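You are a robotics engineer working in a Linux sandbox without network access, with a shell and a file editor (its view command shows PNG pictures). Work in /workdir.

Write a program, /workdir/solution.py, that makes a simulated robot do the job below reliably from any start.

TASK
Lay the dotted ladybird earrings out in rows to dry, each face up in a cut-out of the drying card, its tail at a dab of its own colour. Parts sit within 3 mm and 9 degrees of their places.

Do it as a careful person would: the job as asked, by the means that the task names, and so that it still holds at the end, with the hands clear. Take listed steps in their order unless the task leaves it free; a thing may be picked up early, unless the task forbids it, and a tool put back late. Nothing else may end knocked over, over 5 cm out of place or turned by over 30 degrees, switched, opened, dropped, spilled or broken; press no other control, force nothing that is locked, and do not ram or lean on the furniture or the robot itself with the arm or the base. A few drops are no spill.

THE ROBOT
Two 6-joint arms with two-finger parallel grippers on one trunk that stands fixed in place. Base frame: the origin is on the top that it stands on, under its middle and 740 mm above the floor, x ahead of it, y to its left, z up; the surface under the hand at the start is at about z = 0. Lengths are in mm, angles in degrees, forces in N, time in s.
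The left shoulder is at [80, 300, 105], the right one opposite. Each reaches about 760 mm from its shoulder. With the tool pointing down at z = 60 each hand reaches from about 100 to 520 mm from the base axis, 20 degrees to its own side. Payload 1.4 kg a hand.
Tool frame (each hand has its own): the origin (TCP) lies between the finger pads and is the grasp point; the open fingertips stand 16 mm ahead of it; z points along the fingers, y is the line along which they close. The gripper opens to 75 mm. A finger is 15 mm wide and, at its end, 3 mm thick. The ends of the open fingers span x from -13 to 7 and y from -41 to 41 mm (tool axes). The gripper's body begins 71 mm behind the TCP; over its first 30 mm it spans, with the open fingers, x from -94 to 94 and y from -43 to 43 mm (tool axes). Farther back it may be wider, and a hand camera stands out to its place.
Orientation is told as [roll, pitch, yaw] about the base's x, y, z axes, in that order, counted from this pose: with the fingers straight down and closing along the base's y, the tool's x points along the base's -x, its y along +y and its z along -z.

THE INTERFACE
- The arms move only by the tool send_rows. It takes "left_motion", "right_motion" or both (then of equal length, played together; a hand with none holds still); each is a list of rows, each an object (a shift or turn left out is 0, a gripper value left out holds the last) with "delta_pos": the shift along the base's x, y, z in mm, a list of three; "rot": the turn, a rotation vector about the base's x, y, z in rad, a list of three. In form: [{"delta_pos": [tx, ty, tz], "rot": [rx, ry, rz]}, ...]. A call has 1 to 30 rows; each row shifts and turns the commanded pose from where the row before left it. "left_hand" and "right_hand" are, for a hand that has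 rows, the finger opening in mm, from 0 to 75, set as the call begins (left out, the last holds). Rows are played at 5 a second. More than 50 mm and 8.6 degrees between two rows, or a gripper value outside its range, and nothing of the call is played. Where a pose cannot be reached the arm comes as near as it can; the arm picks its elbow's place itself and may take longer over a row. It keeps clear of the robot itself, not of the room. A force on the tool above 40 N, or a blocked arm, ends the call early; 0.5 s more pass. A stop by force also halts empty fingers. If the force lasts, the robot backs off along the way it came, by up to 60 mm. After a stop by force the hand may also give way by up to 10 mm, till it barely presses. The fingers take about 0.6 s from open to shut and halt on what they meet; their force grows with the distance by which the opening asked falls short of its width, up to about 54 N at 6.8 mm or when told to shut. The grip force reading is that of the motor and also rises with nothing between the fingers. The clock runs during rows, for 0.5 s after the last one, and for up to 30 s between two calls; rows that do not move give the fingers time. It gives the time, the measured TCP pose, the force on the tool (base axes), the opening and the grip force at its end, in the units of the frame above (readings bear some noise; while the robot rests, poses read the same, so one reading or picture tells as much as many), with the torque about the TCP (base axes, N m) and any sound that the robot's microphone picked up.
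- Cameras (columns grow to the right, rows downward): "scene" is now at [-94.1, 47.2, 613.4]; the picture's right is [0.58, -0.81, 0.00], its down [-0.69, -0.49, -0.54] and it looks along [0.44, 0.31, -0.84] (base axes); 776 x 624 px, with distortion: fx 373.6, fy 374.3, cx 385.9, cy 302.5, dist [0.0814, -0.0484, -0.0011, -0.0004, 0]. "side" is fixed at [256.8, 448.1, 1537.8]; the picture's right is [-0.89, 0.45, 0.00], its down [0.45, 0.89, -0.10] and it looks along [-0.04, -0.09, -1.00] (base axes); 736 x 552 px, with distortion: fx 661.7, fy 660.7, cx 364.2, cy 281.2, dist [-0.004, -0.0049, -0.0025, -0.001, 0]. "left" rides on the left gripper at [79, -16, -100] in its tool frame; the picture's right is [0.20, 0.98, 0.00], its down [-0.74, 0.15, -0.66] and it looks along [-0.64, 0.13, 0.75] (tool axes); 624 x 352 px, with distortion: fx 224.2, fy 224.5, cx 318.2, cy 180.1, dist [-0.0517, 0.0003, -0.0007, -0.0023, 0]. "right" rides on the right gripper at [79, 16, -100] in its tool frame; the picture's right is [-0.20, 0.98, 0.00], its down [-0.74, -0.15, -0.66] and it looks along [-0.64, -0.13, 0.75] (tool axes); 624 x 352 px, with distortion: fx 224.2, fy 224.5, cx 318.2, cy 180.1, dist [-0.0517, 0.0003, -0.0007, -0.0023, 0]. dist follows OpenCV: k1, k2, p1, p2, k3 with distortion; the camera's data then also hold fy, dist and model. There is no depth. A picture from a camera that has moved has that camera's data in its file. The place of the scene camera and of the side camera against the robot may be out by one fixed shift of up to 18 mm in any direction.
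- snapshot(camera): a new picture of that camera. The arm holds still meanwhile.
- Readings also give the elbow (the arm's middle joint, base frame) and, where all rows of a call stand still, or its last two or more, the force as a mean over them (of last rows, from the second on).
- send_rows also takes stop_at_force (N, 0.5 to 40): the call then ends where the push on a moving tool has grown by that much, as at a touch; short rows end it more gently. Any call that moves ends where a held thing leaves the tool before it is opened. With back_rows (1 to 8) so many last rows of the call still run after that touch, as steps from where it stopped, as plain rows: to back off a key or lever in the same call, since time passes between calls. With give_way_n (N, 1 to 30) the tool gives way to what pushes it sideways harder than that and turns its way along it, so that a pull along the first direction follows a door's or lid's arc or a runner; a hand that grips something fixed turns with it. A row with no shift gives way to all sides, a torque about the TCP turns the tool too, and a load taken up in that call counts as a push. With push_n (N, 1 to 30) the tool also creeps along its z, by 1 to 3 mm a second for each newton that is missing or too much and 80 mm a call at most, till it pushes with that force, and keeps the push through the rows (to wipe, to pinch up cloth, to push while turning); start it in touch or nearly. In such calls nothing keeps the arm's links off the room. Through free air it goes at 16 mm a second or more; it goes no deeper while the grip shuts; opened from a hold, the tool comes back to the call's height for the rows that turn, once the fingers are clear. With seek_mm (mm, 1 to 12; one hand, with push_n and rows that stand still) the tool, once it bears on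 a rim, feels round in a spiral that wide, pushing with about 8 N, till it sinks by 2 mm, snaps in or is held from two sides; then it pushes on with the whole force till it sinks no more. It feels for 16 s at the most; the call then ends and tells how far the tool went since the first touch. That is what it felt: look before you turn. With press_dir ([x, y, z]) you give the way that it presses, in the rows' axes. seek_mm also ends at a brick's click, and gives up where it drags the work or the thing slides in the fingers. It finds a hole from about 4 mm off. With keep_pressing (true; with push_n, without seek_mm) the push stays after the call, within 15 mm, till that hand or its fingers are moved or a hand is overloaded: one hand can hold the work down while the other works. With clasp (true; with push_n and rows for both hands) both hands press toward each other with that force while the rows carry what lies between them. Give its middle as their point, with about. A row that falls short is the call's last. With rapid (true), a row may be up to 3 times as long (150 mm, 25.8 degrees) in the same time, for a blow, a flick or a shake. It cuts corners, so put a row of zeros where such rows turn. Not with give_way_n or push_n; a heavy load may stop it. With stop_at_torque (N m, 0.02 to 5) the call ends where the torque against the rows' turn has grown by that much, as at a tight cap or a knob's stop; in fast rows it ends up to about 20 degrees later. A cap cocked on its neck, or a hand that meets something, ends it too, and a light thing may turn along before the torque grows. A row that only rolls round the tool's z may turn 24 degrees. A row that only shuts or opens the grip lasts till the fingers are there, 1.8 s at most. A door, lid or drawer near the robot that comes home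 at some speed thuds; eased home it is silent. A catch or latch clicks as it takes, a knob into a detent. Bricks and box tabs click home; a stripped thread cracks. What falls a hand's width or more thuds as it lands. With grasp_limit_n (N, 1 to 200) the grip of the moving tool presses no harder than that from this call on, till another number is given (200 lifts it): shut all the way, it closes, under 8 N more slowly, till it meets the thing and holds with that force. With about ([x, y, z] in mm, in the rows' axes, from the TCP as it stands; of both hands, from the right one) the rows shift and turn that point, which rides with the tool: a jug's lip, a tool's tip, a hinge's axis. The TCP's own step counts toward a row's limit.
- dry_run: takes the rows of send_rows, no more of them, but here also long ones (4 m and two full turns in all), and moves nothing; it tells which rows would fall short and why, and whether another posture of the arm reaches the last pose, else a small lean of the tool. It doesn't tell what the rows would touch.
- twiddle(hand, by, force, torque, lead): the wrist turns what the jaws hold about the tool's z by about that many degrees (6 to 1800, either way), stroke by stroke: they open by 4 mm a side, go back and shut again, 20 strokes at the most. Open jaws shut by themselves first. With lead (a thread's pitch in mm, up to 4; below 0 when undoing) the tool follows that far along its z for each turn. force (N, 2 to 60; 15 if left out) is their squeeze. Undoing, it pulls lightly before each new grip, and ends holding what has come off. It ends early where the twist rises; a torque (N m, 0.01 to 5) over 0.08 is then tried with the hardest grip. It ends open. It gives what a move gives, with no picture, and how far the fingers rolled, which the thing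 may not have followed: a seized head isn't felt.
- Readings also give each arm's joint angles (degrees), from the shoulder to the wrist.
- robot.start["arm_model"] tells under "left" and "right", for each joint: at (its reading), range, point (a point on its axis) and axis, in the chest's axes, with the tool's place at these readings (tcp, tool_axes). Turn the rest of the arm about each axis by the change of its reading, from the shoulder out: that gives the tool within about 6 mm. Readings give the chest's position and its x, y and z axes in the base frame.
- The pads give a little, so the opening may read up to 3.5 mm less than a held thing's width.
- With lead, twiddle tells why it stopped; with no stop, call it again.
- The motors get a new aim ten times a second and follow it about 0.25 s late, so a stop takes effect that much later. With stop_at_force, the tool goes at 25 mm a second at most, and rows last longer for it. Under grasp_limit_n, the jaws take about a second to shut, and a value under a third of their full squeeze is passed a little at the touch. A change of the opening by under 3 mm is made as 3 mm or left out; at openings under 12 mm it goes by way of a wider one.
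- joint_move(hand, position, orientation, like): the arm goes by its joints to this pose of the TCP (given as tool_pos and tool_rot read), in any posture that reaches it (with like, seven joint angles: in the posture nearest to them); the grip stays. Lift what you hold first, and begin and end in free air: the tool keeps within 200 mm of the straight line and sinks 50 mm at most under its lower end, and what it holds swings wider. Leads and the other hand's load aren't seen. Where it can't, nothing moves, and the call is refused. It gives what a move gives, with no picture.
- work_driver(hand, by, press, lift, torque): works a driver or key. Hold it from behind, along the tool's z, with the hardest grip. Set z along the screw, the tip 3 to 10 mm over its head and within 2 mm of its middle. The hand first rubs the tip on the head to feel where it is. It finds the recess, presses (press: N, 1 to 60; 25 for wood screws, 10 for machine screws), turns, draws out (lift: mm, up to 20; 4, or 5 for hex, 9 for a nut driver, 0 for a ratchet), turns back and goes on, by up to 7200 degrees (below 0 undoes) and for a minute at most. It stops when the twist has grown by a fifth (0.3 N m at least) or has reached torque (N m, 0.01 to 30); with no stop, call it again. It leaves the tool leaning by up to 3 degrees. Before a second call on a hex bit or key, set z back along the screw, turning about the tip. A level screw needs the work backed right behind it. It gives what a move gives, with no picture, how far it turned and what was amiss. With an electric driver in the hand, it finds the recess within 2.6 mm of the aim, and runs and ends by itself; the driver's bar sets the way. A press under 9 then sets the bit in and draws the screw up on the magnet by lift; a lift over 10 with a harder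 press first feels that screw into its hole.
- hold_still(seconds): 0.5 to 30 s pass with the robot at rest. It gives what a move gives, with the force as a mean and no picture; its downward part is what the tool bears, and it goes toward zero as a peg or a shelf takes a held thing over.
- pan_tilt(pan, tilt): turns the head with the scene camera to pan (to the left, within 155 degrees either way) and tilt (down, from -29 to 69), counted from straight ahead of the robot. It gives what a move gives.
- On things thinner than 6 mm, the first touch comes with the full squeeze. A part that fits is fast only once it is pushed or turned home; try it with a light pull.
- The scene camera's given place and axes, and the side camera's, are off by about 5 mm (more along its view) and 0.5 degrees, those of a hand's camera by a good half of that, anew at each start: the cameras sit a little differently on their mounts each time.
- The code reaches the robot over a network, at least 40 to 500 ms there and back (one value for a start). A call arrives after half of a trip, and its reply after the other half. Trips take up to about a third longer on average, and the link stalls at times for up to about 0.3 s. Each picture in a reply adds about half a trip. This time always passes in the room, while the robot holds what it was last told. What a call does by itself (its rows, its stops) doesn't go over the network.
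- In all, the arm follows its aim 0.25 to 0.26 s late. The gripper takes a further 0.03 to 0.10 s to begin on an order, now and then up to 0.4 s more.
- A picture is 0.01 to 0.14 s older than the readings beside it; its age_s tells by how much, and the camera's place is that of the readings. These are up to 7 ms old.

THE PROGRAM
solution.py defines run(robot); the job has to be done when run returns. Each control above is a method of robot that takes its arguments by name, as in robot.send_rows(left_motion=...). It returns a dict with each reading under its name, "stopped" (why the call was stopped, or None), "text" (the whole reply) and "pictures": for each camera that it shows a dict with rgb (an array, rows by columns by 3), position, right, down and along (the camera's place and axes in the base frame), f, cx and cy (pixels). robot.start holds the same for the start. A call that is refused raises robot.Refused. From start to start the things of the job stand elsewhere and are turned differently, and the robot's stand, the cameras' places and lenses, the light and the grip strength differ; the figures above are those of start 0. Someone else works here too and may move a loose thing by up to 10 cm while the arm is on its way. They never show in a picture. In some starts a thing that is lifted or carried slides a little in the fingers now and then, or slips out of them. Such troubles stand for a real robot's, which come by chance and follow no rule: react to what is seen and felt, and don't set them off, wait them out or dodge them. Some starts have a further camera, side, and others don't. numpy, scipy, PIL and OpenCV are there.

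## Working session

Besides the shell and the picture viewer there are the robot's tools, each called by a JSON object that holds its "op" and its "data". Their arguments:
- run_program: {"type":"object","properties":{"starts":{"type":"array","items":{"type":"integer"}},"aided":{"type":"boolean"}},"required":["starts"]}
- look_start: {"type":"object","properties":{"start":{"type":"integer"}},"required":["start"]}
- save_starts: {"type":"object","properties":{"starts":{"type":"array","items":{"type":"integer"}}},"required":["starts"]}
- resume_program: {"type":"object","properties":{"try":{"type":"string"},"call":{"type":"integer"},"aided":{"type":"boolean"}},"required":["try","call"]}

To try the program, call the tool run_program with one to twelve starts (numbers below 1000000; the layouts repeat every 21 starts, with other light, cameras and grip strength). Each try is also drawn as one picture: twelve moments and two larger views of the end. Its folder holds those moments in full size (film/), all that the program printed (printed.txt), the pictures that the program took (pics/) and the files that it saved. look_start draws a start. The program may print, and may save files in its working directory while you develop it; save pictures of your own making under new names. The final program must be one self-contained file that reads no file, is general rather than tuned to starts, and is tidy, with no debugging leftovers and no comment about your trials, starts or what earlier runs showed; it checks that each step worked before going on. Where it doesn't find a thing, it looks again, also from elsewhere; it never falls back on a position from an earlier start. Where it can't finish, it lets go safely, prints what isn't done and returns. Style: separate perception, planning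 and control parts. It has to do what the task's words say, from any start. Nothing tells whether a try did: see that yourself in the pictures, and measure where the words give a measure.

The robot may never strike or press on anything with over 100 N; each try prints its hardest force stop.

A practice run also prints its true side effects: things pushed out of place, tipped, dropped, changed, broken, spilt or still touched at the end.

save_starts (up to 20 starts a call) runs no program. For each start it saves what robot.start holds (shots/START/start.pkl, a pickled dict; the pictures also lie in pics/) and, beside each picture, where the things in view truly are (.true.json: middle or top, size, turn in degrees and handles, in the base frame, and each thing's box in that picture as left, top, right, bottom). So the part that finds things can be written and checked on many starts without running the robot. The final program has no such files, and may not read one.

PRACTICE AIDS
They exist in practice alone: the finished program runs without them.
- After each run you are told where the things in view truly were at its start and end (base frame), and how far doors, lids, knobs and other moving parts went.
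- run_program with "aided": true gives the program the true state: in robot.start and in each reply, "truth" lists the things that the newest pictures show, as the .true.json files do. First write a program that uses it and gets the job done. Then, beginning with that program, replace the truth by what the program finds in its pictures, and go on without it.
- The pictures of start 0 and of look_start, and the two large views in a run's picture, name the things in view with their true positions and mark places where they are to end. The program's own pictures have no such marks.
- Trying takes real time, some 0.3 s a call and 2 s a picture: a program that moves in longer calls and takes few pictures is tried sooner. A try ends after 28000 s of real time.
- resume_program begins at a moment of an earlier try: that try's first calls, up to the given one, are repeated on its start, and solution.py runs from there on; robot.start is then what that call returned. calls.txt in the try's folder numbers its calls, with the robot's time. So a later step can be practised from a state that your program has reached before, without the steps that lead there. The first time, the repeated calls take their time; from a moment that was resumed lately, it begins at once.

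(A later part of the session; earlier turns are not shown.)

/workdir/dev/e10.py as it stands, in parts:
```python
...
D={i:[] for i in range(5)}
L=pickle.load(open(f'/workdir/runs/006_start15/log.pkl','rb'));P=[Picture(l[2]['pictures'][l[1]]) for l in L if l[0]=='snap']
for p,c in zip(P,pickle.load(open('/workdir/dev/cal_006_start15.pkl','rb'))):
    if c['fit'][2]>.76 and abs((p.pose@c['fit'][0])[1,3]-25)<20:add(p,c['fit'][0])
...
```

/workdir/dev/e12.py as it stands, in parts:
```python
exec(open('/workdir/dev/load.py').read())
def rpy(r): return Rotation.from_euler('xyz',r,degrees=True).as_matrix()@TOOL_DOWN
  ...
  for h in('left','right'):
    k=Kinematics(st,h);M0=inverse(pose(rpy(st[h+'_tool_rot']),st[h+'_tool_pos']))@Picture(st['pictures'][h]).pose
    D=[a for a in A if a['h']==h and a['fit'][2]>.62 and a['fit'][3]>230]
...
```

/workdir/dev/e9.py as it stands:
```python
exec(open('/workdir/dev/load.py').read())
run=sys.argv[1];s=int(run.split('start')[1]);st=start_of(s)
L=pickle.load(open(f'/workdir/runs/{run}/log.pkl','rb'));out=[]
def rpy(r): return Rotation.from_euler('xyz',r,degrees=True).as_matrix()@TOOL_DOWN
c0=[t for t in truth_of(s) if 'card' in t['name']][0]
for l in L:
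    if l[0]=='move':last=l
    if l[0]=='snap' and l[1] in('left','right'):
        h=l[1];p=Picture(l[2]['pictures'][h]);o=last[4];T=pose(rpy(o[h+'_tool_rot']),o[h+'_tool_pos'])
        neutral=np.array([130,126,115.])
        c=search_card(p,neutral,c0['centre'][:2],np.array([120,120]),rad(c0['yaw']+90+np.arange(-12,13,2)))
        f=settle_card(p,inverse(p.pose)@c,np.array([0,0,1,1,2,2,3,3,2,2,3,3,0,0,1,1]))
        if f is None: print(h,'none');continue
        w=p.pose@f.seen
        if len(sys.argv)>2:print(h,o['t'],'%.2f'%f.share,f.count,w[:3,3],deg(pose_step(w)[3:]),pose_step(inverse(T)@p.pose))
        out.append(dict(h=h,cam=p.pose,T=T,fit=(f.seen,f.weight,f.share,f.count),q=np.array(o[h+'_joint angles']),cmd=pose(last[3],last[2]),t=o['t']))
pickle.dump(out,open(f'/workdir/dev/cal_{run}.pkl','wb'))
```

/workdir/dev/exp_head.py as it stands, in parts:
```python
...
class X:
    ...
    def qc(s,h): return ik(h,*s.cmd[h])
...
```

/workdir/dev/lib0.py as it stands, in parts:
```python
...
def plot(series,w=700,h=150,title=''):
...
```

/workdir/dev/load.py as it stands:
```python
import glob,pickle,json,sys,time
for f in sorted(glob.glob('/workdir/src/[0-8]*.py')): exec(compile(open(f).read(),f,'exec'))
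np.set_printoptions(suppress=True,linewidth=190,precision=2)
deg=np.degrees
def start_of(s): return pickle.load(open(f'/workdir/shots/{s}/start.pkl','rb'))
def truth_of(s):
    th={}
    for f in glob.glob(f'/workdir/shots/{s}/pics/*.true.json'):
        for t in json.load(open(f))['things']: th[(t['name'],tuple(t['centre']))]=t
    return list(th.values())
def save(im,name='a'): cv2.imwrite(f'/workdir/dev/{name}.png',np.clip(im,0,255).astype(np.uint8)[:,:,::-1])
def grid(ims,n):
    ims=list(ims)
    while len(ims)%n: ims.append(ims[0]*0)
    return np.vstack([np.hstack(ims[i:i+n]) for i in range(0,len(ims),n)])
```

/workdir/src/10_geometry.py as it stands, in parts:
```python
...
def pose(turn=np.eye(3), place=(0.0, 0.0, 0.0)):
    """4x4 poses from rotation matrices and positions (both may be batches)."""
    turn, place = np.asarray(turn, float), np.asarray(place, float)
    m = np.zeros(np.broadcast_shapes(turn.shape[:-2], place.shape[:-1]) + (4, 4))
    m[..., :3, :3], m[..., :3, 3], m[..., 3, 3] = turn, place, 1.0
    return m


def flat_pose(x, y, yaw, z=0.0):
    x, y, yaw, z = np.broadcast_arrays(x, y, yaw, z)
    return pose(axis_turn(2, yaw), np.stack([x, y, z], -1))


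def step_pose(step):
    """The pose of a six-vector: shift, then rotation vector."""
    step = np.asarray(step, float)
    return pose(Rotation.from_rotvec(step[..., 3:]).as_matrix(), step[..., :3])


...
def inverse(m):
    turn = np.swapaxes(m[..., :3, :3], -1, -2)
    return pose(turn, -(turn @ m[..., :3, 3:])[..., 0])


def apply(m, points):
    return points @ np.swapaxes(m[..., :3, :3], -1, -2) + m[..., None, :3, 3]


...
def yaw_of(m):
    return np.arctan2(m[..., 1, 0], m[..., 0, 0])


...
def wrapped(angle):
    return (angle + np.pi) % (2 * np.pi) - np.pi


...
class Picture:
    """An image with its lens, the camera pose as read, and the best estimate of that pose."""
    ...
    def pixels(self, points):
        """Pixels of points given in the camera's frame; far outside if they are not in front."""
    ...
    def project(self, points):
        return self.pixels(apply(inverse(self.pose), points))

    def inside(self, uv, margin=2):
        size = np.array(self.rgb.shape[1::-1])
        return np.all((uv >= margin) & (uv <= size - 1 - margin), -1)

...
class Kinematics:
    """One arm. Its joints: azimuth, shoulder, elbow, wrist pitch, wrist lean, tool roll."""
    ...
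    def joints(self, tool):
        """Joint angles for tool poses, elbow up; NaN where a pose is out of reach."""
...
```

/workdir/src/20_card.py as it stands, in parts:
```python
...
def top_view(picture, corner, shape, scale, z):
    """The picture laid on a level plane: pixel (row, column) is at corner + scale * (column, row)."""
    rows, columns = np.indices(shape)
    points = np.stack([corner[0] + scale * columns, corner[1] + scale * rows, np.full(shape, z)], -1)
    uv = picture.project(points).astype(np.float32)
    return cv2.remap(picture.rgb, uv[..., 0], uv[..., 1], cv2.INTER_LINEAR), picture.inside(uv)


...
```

```bash
cd /workdir; cat > dev/e13.py <<'E'
exec(open('/workdir/dev/load.py').read())
L=pickle.load(open(f'/workdir/runs/006_start15/log.pkl','rb'));P=[Picture(l[2]['pictures'][l[1]]) for l in L if l[0]=='snap']
A=pickle.load(open('/workdir/dev/cal_006_start15.pkl','rb'));card=flat_pose(282,32,rad(-1),10)
E=[t for t in truth_of(15) if 'lady' in t['name']];V=[]
for i,(p,a) in enumerate(zip(P,A)):
    if a['fit'][2]<.62 or a['fit'][3]<200:continue
    p.pose=card@inverse(a['fit'][0])
    if np.linalg.norm(p.pose[:3,3]-p.read_pose[:3,3])>30:continue
    for j,t in enumerate(E):
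        e=flat_pose(*t['centre'][:2],rad(t['yaw']+90));uv=p.project(e[None,:3,3])[0]
        d=p.pose[:3,3]-e[:3,3];r=np.linalg.norm(d)
        if p.inside(uv,25) and r<200 and (uv[1]<150 or abs(uv[0]-312)>190):V.append((r,i,j,deg(np.arccos(d[2]/r)),e))
V.sort(key=lambda v:v[3]);ims=[]
print([(v[1],v[2],int(v[0]),int(v[3])) for v in V])
for r,i,j,a,e in V[:4]:
  for z in(1,8):
    p=P[i];keep=p.pose;p.pose=inverse(e)@keep
    v,_=top_view(p,(-28,-16),(512,896),1/16,z);p.pose=keep
    for x in range(-25,28,5):
        for y in range(-15,16,5):cv2.circle(v,((x+28)*16,(y+16)*16),3 if x==0 or y==0 else 1,(0,255,255),-1)
    cv2.putText(v,f'{i} {j} z{z} a{a:.0f} cam{(inverse(e)@keep)[:3,3].round()}',(5,20),0,.6,(255,255,0));ims.append(v[60:-60])
save(grid(ims,2));pickle.dump([(v[1],v[2],v[4],P[v[1]].pose) for v in V],open('/workdir/dev/views.pkl','wb'))
E
python3 dev/e13.py
```

```text
[(20, 14, 191, 23), (64, 8, 181, 32), (65, 1, 197, 37), (59, 8, 173, 38)]
```

View /workdir/dev/a.png

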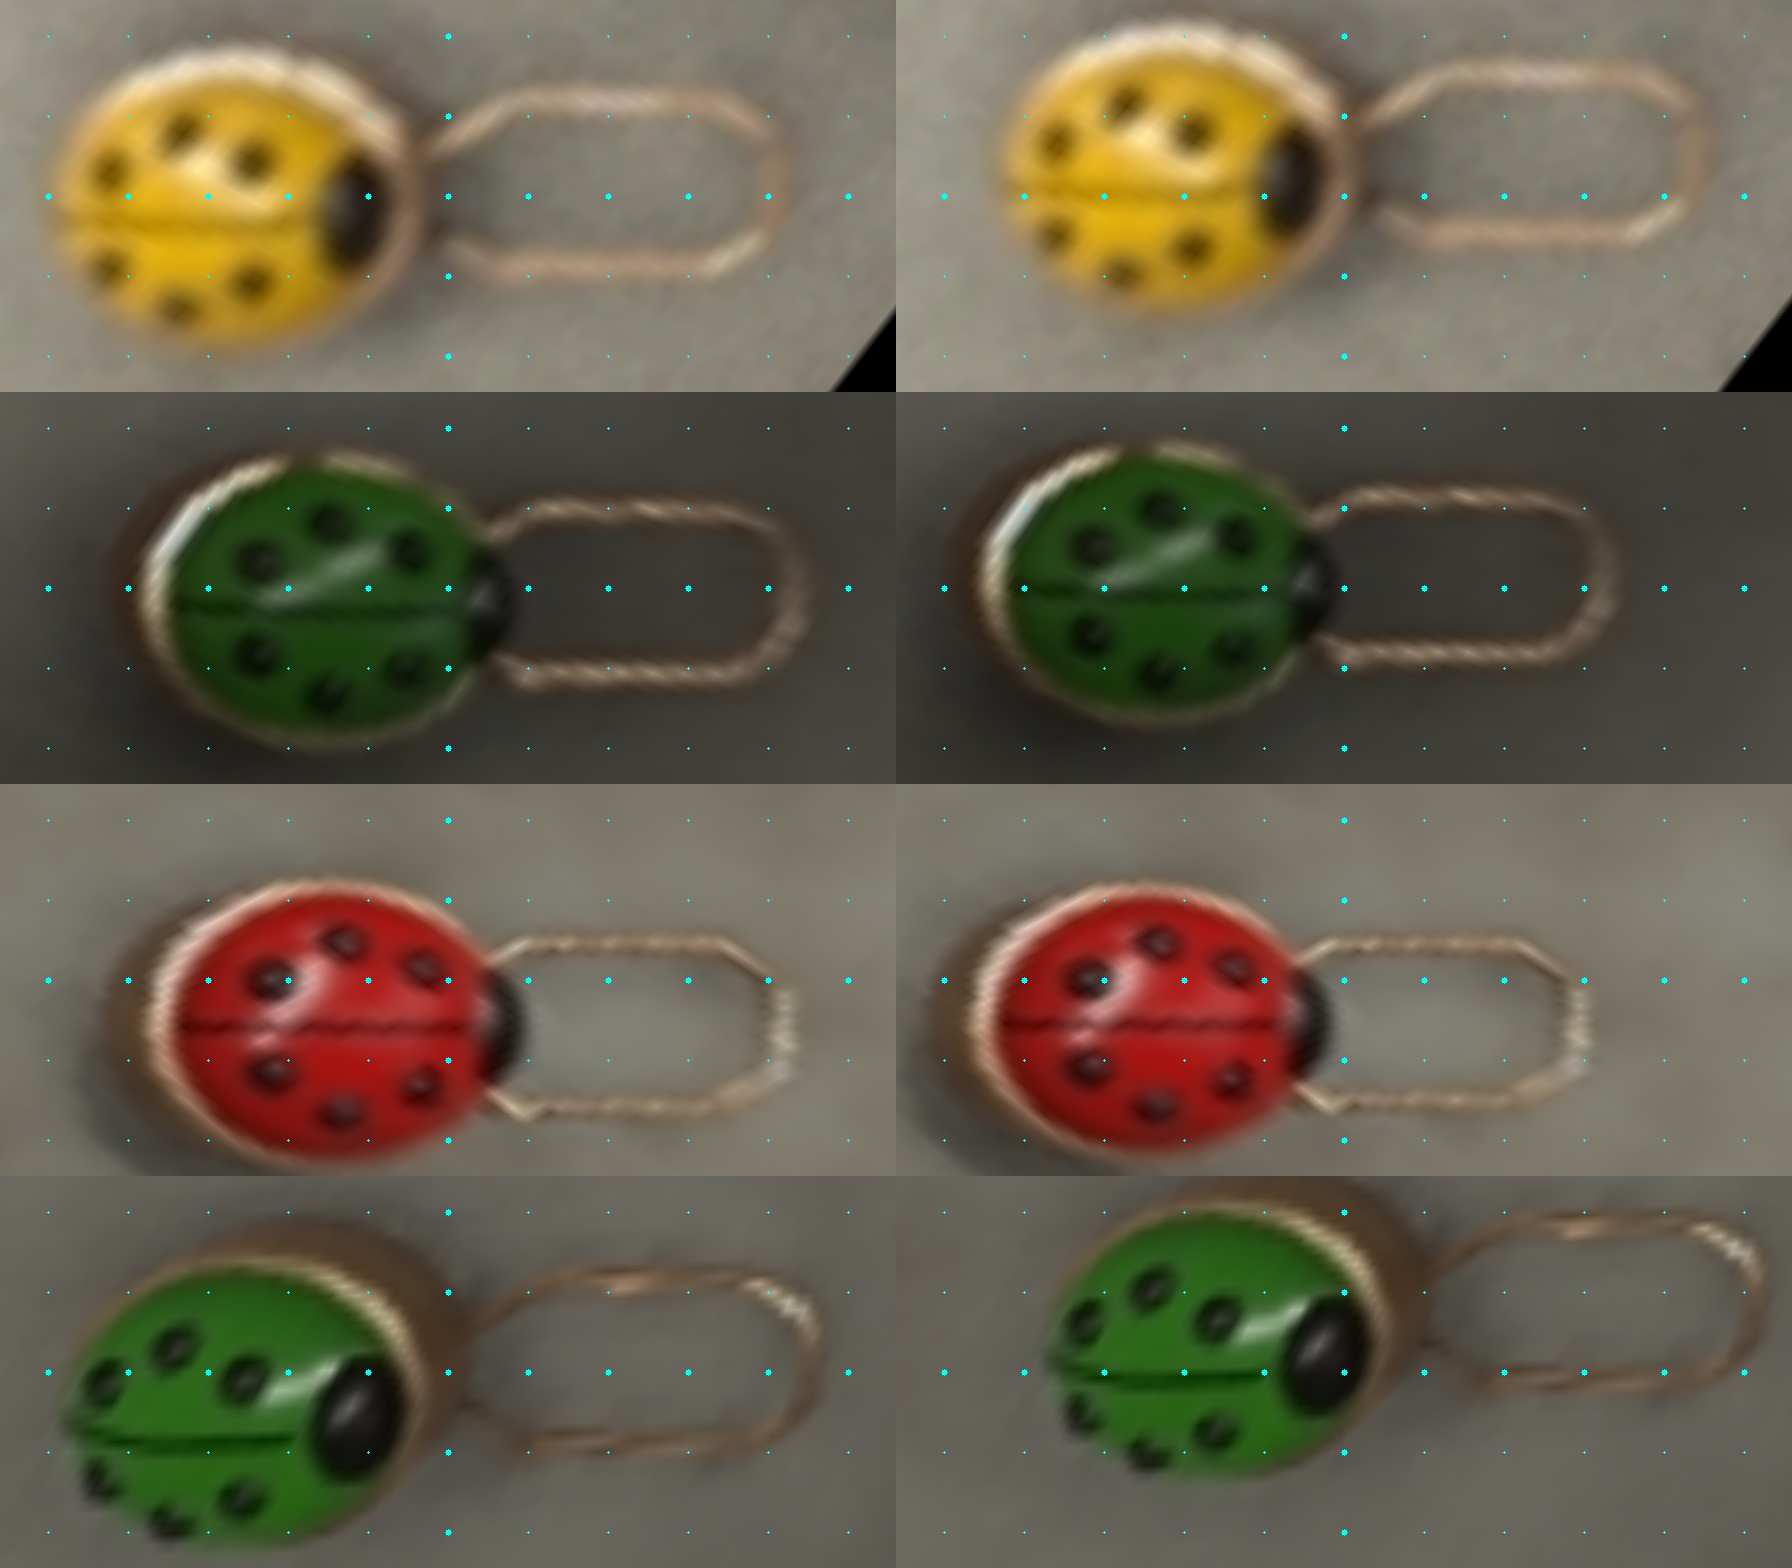

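```bash
cd /workdir; python3 dev/e9.py 005_start15; cat > dev/e14.py <<'E'
exec(open('/workdir/dev/load.py').read())
from lib0 import plot
sys.path.insert(0,'/workdir/dev')
A=pickle.load(open('/workdir/dev/cal_005_start15.pkl','rb'));st=start_of(15);h='right';k=Kinematics(st,h)
def rpy(r): return Rotation.from_euler('xyz',r,degrees=True).as_matrix()@TOOL_DOWN
M0=inverse(pose(rpy(st[h+'_tool_rot']),st[h+'_tool_pos']))@Picture(st['pictures'][h]).pose
card=A[0]['cam']@A[0]['fit'][0]
Tr=np.array([a['cam']@inverse(M0) for a in A]);Tt=np.array([card@inverse(a['fit'][0])@inverse(M0) for a in A])
qr=deg(k.joints(Tr));qt=deg(k.joints(Tt));qc=deg(k.joints(np.array([a['cmd'] for a in A])))
ims=[np.hstack([plot([qr[:,j],qt[:,j],qc[:,j]],w=520,h=140,title='j%d'%(j+1)),plot([qt[:,j]-qr[:,j]],w=520,h=140),plot([Tt[:,j%3,3]-Tr[:,j%3,3]] if j<3 else [Tt[:,j%3,3],Tr[:,j%3,3]],w=520,h=140,title='xyz'[j%3])]) for j in range(6)]
cv2.imwrite('/workdir/dev/a.png',np.vstack(ims))
E
cd dev; python3 e14.py
```

```text
(no output)
```

View /workdir/dev/a.png

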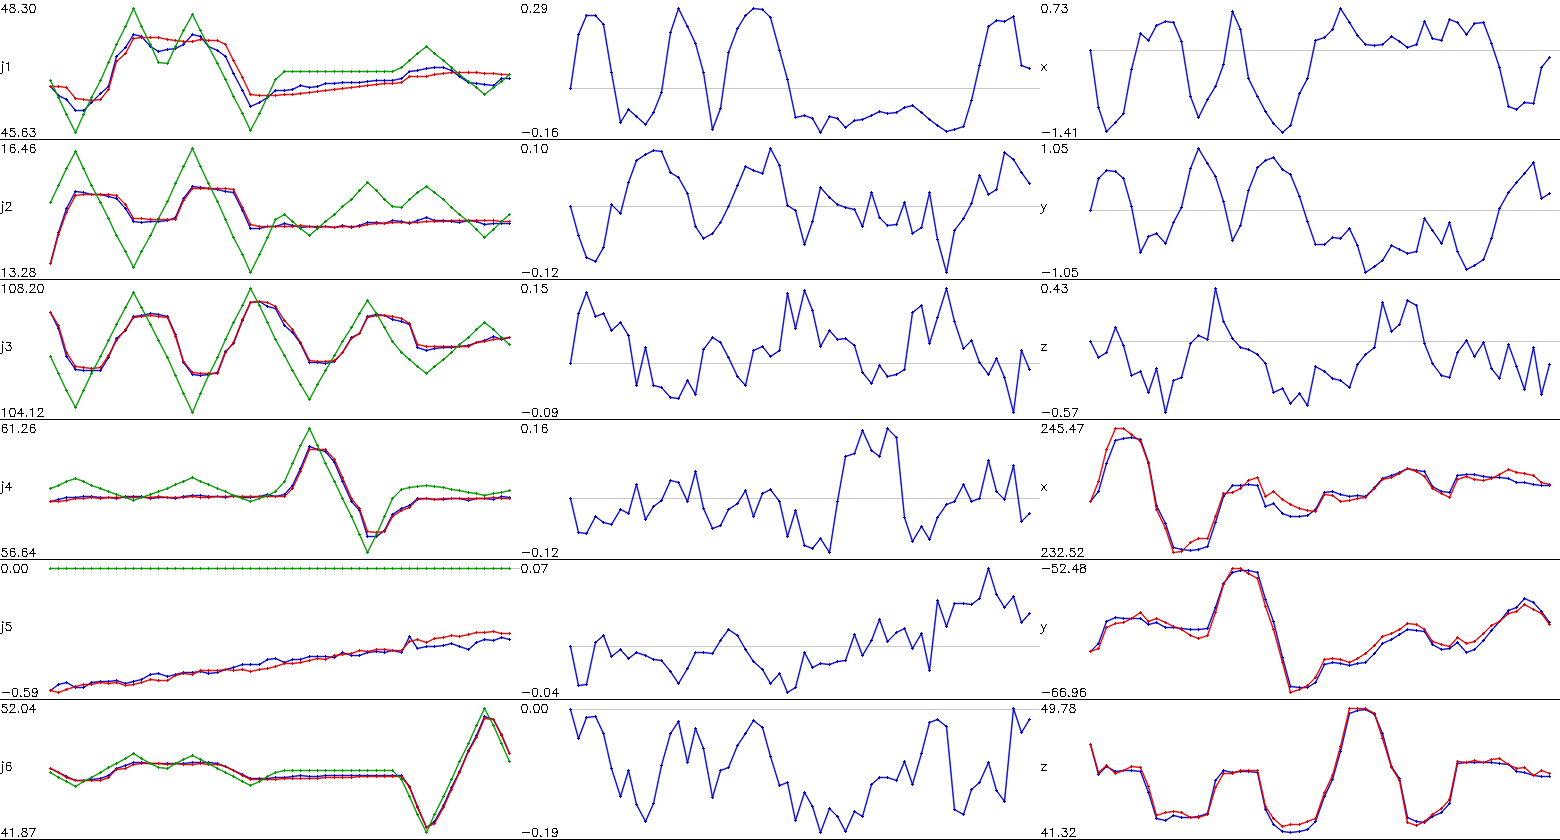

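```bash
cd /workdir; cat > src/30_earring.py <<'E'


# ======================================================================================
# Perception: the earrings
# ======================================================================================
# Earring frame: origin in the middle of the body's underside, x toward the hook, z up.

BODY_HALF = np.array([11.0, 9.0])
DOME_MIDDLE, DOME_HALF = np.array([0.0, 0.0, 4.5]), np.array([10.2, 8.3, 5.0])
DOTS = np.array([(x, side * y, z) for x, y, z in ((-5.3, 2.9, 8.8), (-1.0, 5.2, 8.6), (3.7, 3.6, 8.9))
                 for side in (-1, 1)])
HEAD = np.array([7.8, 0.0, 7.5])
HOOK_CORNERS = np.array([(11.0, 2.2), (15.5, 5.2), (28.5, 5.2), (32.2, 2.0)])
HOOK_HEIGHT = 1.0


def hook_points(corners, height):
    """Points along the wire loop."""
    parts = ((0, (0.5,)), (1, np.linspace(0.05, 0.95, 6)), (2, (0.3, 0.7)))
    half = [corners[i] + part * (corners[i + 1] - corners[i]) for i, along in parts for part in along]
    half += [corners[3] * (1, part) for part in (0.25, 0.75)]
    return np.array([(x, side * y, height) for x, y in half for side in (-1, 1)])


HOOK = hook_points(HOOK_CORNERS, HOOK_HEIGHT)
DOME_FIELD = np.array([(-8.2, 0, 7.2), (-1.5, 2.0, 9.3), (-1.5, -2.0, 9.3), (-4.5, 6.0, 6.8),
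                       (-4.5, -6.0, 6.8), (2.5, 6.8, 6.8), (2.5, -6.8, 6.8)])


def disk(radius):
    size = 2 * max(1, int(round(radius))) + 1
    return cv2.getStructuringElement(cv2.MORPH_ELLIPSE, (size, size))


def behind_dome(points, eye):
    """Whether the dome stands between the eye and these points (earring frame)."""
    start, way = (points - DOME_MIDDLE) / DOME_HALF, (eye[..., None, :] - points) / DOME_HALF
    nearest = np.maximum(-(start * way).sum(-1) / (way * way).sum(-1), 0)
    return np.linalg.norm(start + nearest[..., None] * way, axis=-1) < 0.98


@dataclass
class EarringFit:
    seen: np.ndarray          # the earring's pose in the camera's frame
    dots: float               # how clearly its dots, head and hook show, each from 0 to about 1
    head: float
    hook: float
    colour: int

    @property
    def sure(self):
        return self.dots > 0.35 and self.head > 0.35 and self.hook > 0.2


class EarringView:
    """The part of a picture round one earring, as evidence for its dots, head and hook."""

    ZOOM = 3

    def __init__(self, picture, seen, neutral, hidden=None):
        self.picture, self.neutral, self.hidden = picture, neutral, hidden
        middle = apply(seen, DOME_MIDDLE[None])
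        self.scale = self.ZOOM * picture.focal[0] / middle[0, 2]
        reach = int(55 * self.scale / self.ZOOM)
        at = np.clip(picture.pixels(middle)[0], 0, np.array(picture.rgb.shape[1::-1]) - 1).astype(int)
        self.corner = np.maximum(at - reach, 0)
        crop = picture.rgb[self.corner[1]:at[1] + reach, self.corner[0]:at[0] + reach]
        crop = cv2.resize(crop, None, fx=self.ZOOM, fy=self.ZOOM, interpolation=cv2.INTER_CUBIC)
        self.rgb = np.maximum(crop, 0)
        value = cv2.morphologyEx(self.rgb.max(-1), cv2.MORPH_OPEN, disk(0.6 * self.scale))
        filled = cv2.morphologyEx(value, cv2.MORPH_CLOSE, disk(2.1 * self.scale))
        self.spots = np.minimum(1 - (value + 2) / (filled + 2), 0.5) / 0.4
        self.value = cv2.GaussianBlur(value, (0, 0), 0.9 * self.scale)
        gold = 2 * np.log(self.rgb[..., 0] + 12) - np.log(self.rgb[..., 2] + 12)
        gold = cv2.GaussianBlur(gold, (0, 0), 0.25 * self.scale)
        self.wire = np.tanh(cv2.morphologyEx(gold, cv2.MORPH_TOPHAT, disk(1.3 * self.scale)) / 0.35)
        self.blur(1.0)

    def blur(self, width):
        """Set how far, in mm, the evidence spreads."""
        def spread(image, size):
            inner = cv2.GaussianBlur(image, (0, 0), width * self.scale)
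            return inner * np.hypot(1, width / size) ** (1 + (size > 0.6))
        self.spot_map, self.wire_map = spread(self.spots, 1.1), spread(self.wire, 0.5)

    def look_up(self, image, seen, points):
        uv = (self.picture.pixels(apply(seen, points)) - self.corner + 0.5) * self.ZOOM - 0.5
        uv = uv.reshape(-1, len(points), 2).astype(np.float32)
        return cv2.remap(image, uv[..., 0], uv[..., 1], cv2.INTER_LINEAR)

    def in_view(self, seen, points):
        """Which of these points the camera can see, for each pose."""
        where = apply(seen, points)
        clear = self.picture.inside(self.picture.pixels(where))
        clear &= ~behind_dome(points + (0, 0, 0.4), inverse(seen)[..., :3, 3])
        return clear if self.hidden is None else clear & ~self.hidden(where)

    def evidence(self, seen, clear=None):
        """How clearly dots, head and hook show at each of these poses."""
        clear = clear or (self.in_view(seen, DOTS), self.in_view(seen, HOOK))
        dome = np.median(self.look_up(self.value, seen, DOME_FIELD), -1)
        head = 1 - self.look_up(self.value, seen, HEAD[None])[:, 0] / (dome + 5)
        dots = (self.look_up(self.spot_map, seen, DOTS) * clear[0]).sum(-1) / np.maximum(clear[0].sum(-1), 4)
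        hook = (self.look_up(self.wire_map, seen, HOOK) * clear[1]).sum(-1) / np.maximum(clear[1].sum(-1), 10)
        return dots, np.clip(head, 0, 0.6) / 0.6, hook

    def score(self, seen, clear=None):
        dots, head, hook = self.evidence(seen, clear)
        return dots + 0.3 * head + 0.8 * hook

    def search(self, seen, reach, yaws):
        """The best poses, with unlike yaws, among shifts up to reach in the earring's own plane."""
        self.blur(0.8)
        steps = np.arange(-reach, reach + 0.1, 1.0)
        x, y = (grid.ravel() for grid in np.meshgrid(steps, steps))
        found = []
        for yaw in yaws:
            turned = seen @ flat_pose(0, 0, yaw)
            poses = seen @ flat_pose(x, y, yaw)
            scores = self.score(poses, (self.in_view(turned, DOTS), self.in_view(turned, HOOK)))
            found.append((scores.max(), yaw, poses[scores.argmax()]))
        best = []
        for _, yaw, m in sorted(found, key=lambda entry: -entry[0]):
            if all(abs(wrapped(yaw - other)) > rad(20) for other, _ in best):
                best.append((yaw, m))
        return [m for _, m in best[:3]]

    def refine(self, seen, spread):
        """Climb to the best pose; spread says how freely each of its six numbers may change."""
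        self.blur(0.5)
        rng, spread = np.random.default_rng(0), np.asarray(spread, float)
        clear = (self.in_view(seen, DOTS), self.in_view(seen, HOOK))
        mean = np.zeros(6)
        cover = np.diag(np.minimum(spread, [1.0] * 3 + [rad(4)] * 3) ** 2)
        for _ in range(14):
            steps = rng.multivariate_normal(mean, cover, 400)
            scores = self.score(seen @ step_pose(steps), clear)
            scores -= 0.004 * ((steps / np.maximum(spread, 1e-6)) ** 2).sum(1)
            best = steps[np.argsort(-scores)[:50]]
            cover = (best - mean).T @ (best - mean) / len(best)
            mean = best.mean(0)
        return self.judge(seen @ step_pose(mean))

    def judge(self, seen):
        dots, head, hook = (float(part[0]) for part in self.evidence(seen[None]))
        clear = self.in_view(seen, DOME_FIELD)
        field = self.look_up(self.rgb, seen, DOME_FIELD)[0]
        colour = colour_of(np.median(field[clear] if clear.any() else field, 0) / self.neutral)
        return EarringFit(seen, dots, head, hook, colour)


def colour_of(rgb):
    """The index in COLOURS of a white-balanced colour."""
    hues = np.array([(1.0, 0.2, 0.2), (1.0, 0.76, 0.18), (0.42, 1.0, 0.28), (1.0, 1.0, 1.0)])
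    return int(np.linalg.norm(hues - rgb / max(rgb.max(), 1e-6), axis=1).argmin())


LYING = (5.0, 5.0, 0.0, 0.0, 0.0, rad(20))


def fit_lying(picture, guess, neutral, hidden=None, reach=5, yaws=rad(np.arange(0, 360, 5))):
    """Fit an earring that lies flat near guess, a level pose in the base frame."""
    seen = inverse(picture.pose) @ guess
    if not picture.inside(picture.pixels(apply(seen, DOME_MIDDLE[None])), 8)[0]:
        return None
    view = EarringView(picture, seen, neutral, hidden)
    fits = [view.refine(start, LYING) for start in view.search(seen, reach, yaws)]
    return max(fits, key=lambda fit: fit.dots + 0.3 * fit.head + 0.8 * fit.hook)
E
cat >> dev/load.py <<'E'
def draw_fit(p,seen,size=200,txt='',mm=32):
    c=apply(seen,np.array([[9,0,3.]]));at=p.pixels(c)[0];r=mm*p.focal[0]/c[0,2];k=size/(2*r)
    M=np.array([[k,0,size/2-k*at[0]],[0,k,size/2-k*at[1]]]);im=np.ascontiguousarray(np.clip(cv2.warpAffine(p.rgb,M,(size,size),flags=cv2.INTER_CUBIC),0,255).astype(np.uint8))
    for P,col in((DOTS,(0,255,255)),(HOOK,(0,80,255)),(HEAD[None],(255,0,255))):
        for u in p.pixels(apply(seen,P))*k+M[:,2]:cv2.circle(im,tuple(int(v) for v in u*16),16,col,-1,cv2.LINE_AA,4)
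    for i,t in enumerate(txt.split('\n')):cv2.putText(im,t,(2,11+12*i),0,.38,(255,255,0))
    return im
E
cat > dev/e15.py <<'E'
exec(open('/workdir/dev/load.py').read())
L=pickle.load(open(f'/workdir/runs/006_start15/log.pkl','rb'));P=[Picture(l[2]['pictures'][l[1]]) for l in L if l[0]=='snap']
A=pickle.load(open('/workdir/dev/cal_006_start15.pkl','rb'));card=flat_pose(282,32,rad(-1),10)
E=[t for t in truth_of(15) if 'lady' in t['name']];V=[];ims=[]
for i,(p,a) in enumerate(zip(P,A)):
    if a['fit'][2]<.55 or a['fit'][3]<140:continue
    p.pose=card@inverse(a['fit'][0])
    if np.linalg.norm(p.pose[:3,3]-p.read_pose[:3,3])>30:continue
    for j,t in enumerate(E):
        e=flat_pose(*t['centre'][:2],rad(t['yaw']+90))@pose(place=(-11,0,0));uv=p.project(e[None,:3,3])[0]
        d=p.pose[:3,3]-e[:3,3];r=np.linalg.norm(d)
        if p.inside(uv,25) and r<270 and (uv[1]<150 or abs(uv[0]-312)>140) and len(ims)<36:
            t0=time.time();f=fit_lying(p,e,np.array([130,126,115.]));w=inverse(e)@p.pose@f.seen
            ims.append(draw_fit(p,f.seen,txt=f'{j} {COLOURS[f.colour]} r{r:.0f} {time.time()-t0:.1f}s\n{f.dots:.2f} {f.head:.2f} {f.hook:.2f}\n{w[0,3]:.1f} {w[1,3]:.1f} {deg(yaw_of(w)):.1f}'))
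save(grid(ims,9))
E
python3 dev/e15.py
```

```text
(no output)
```

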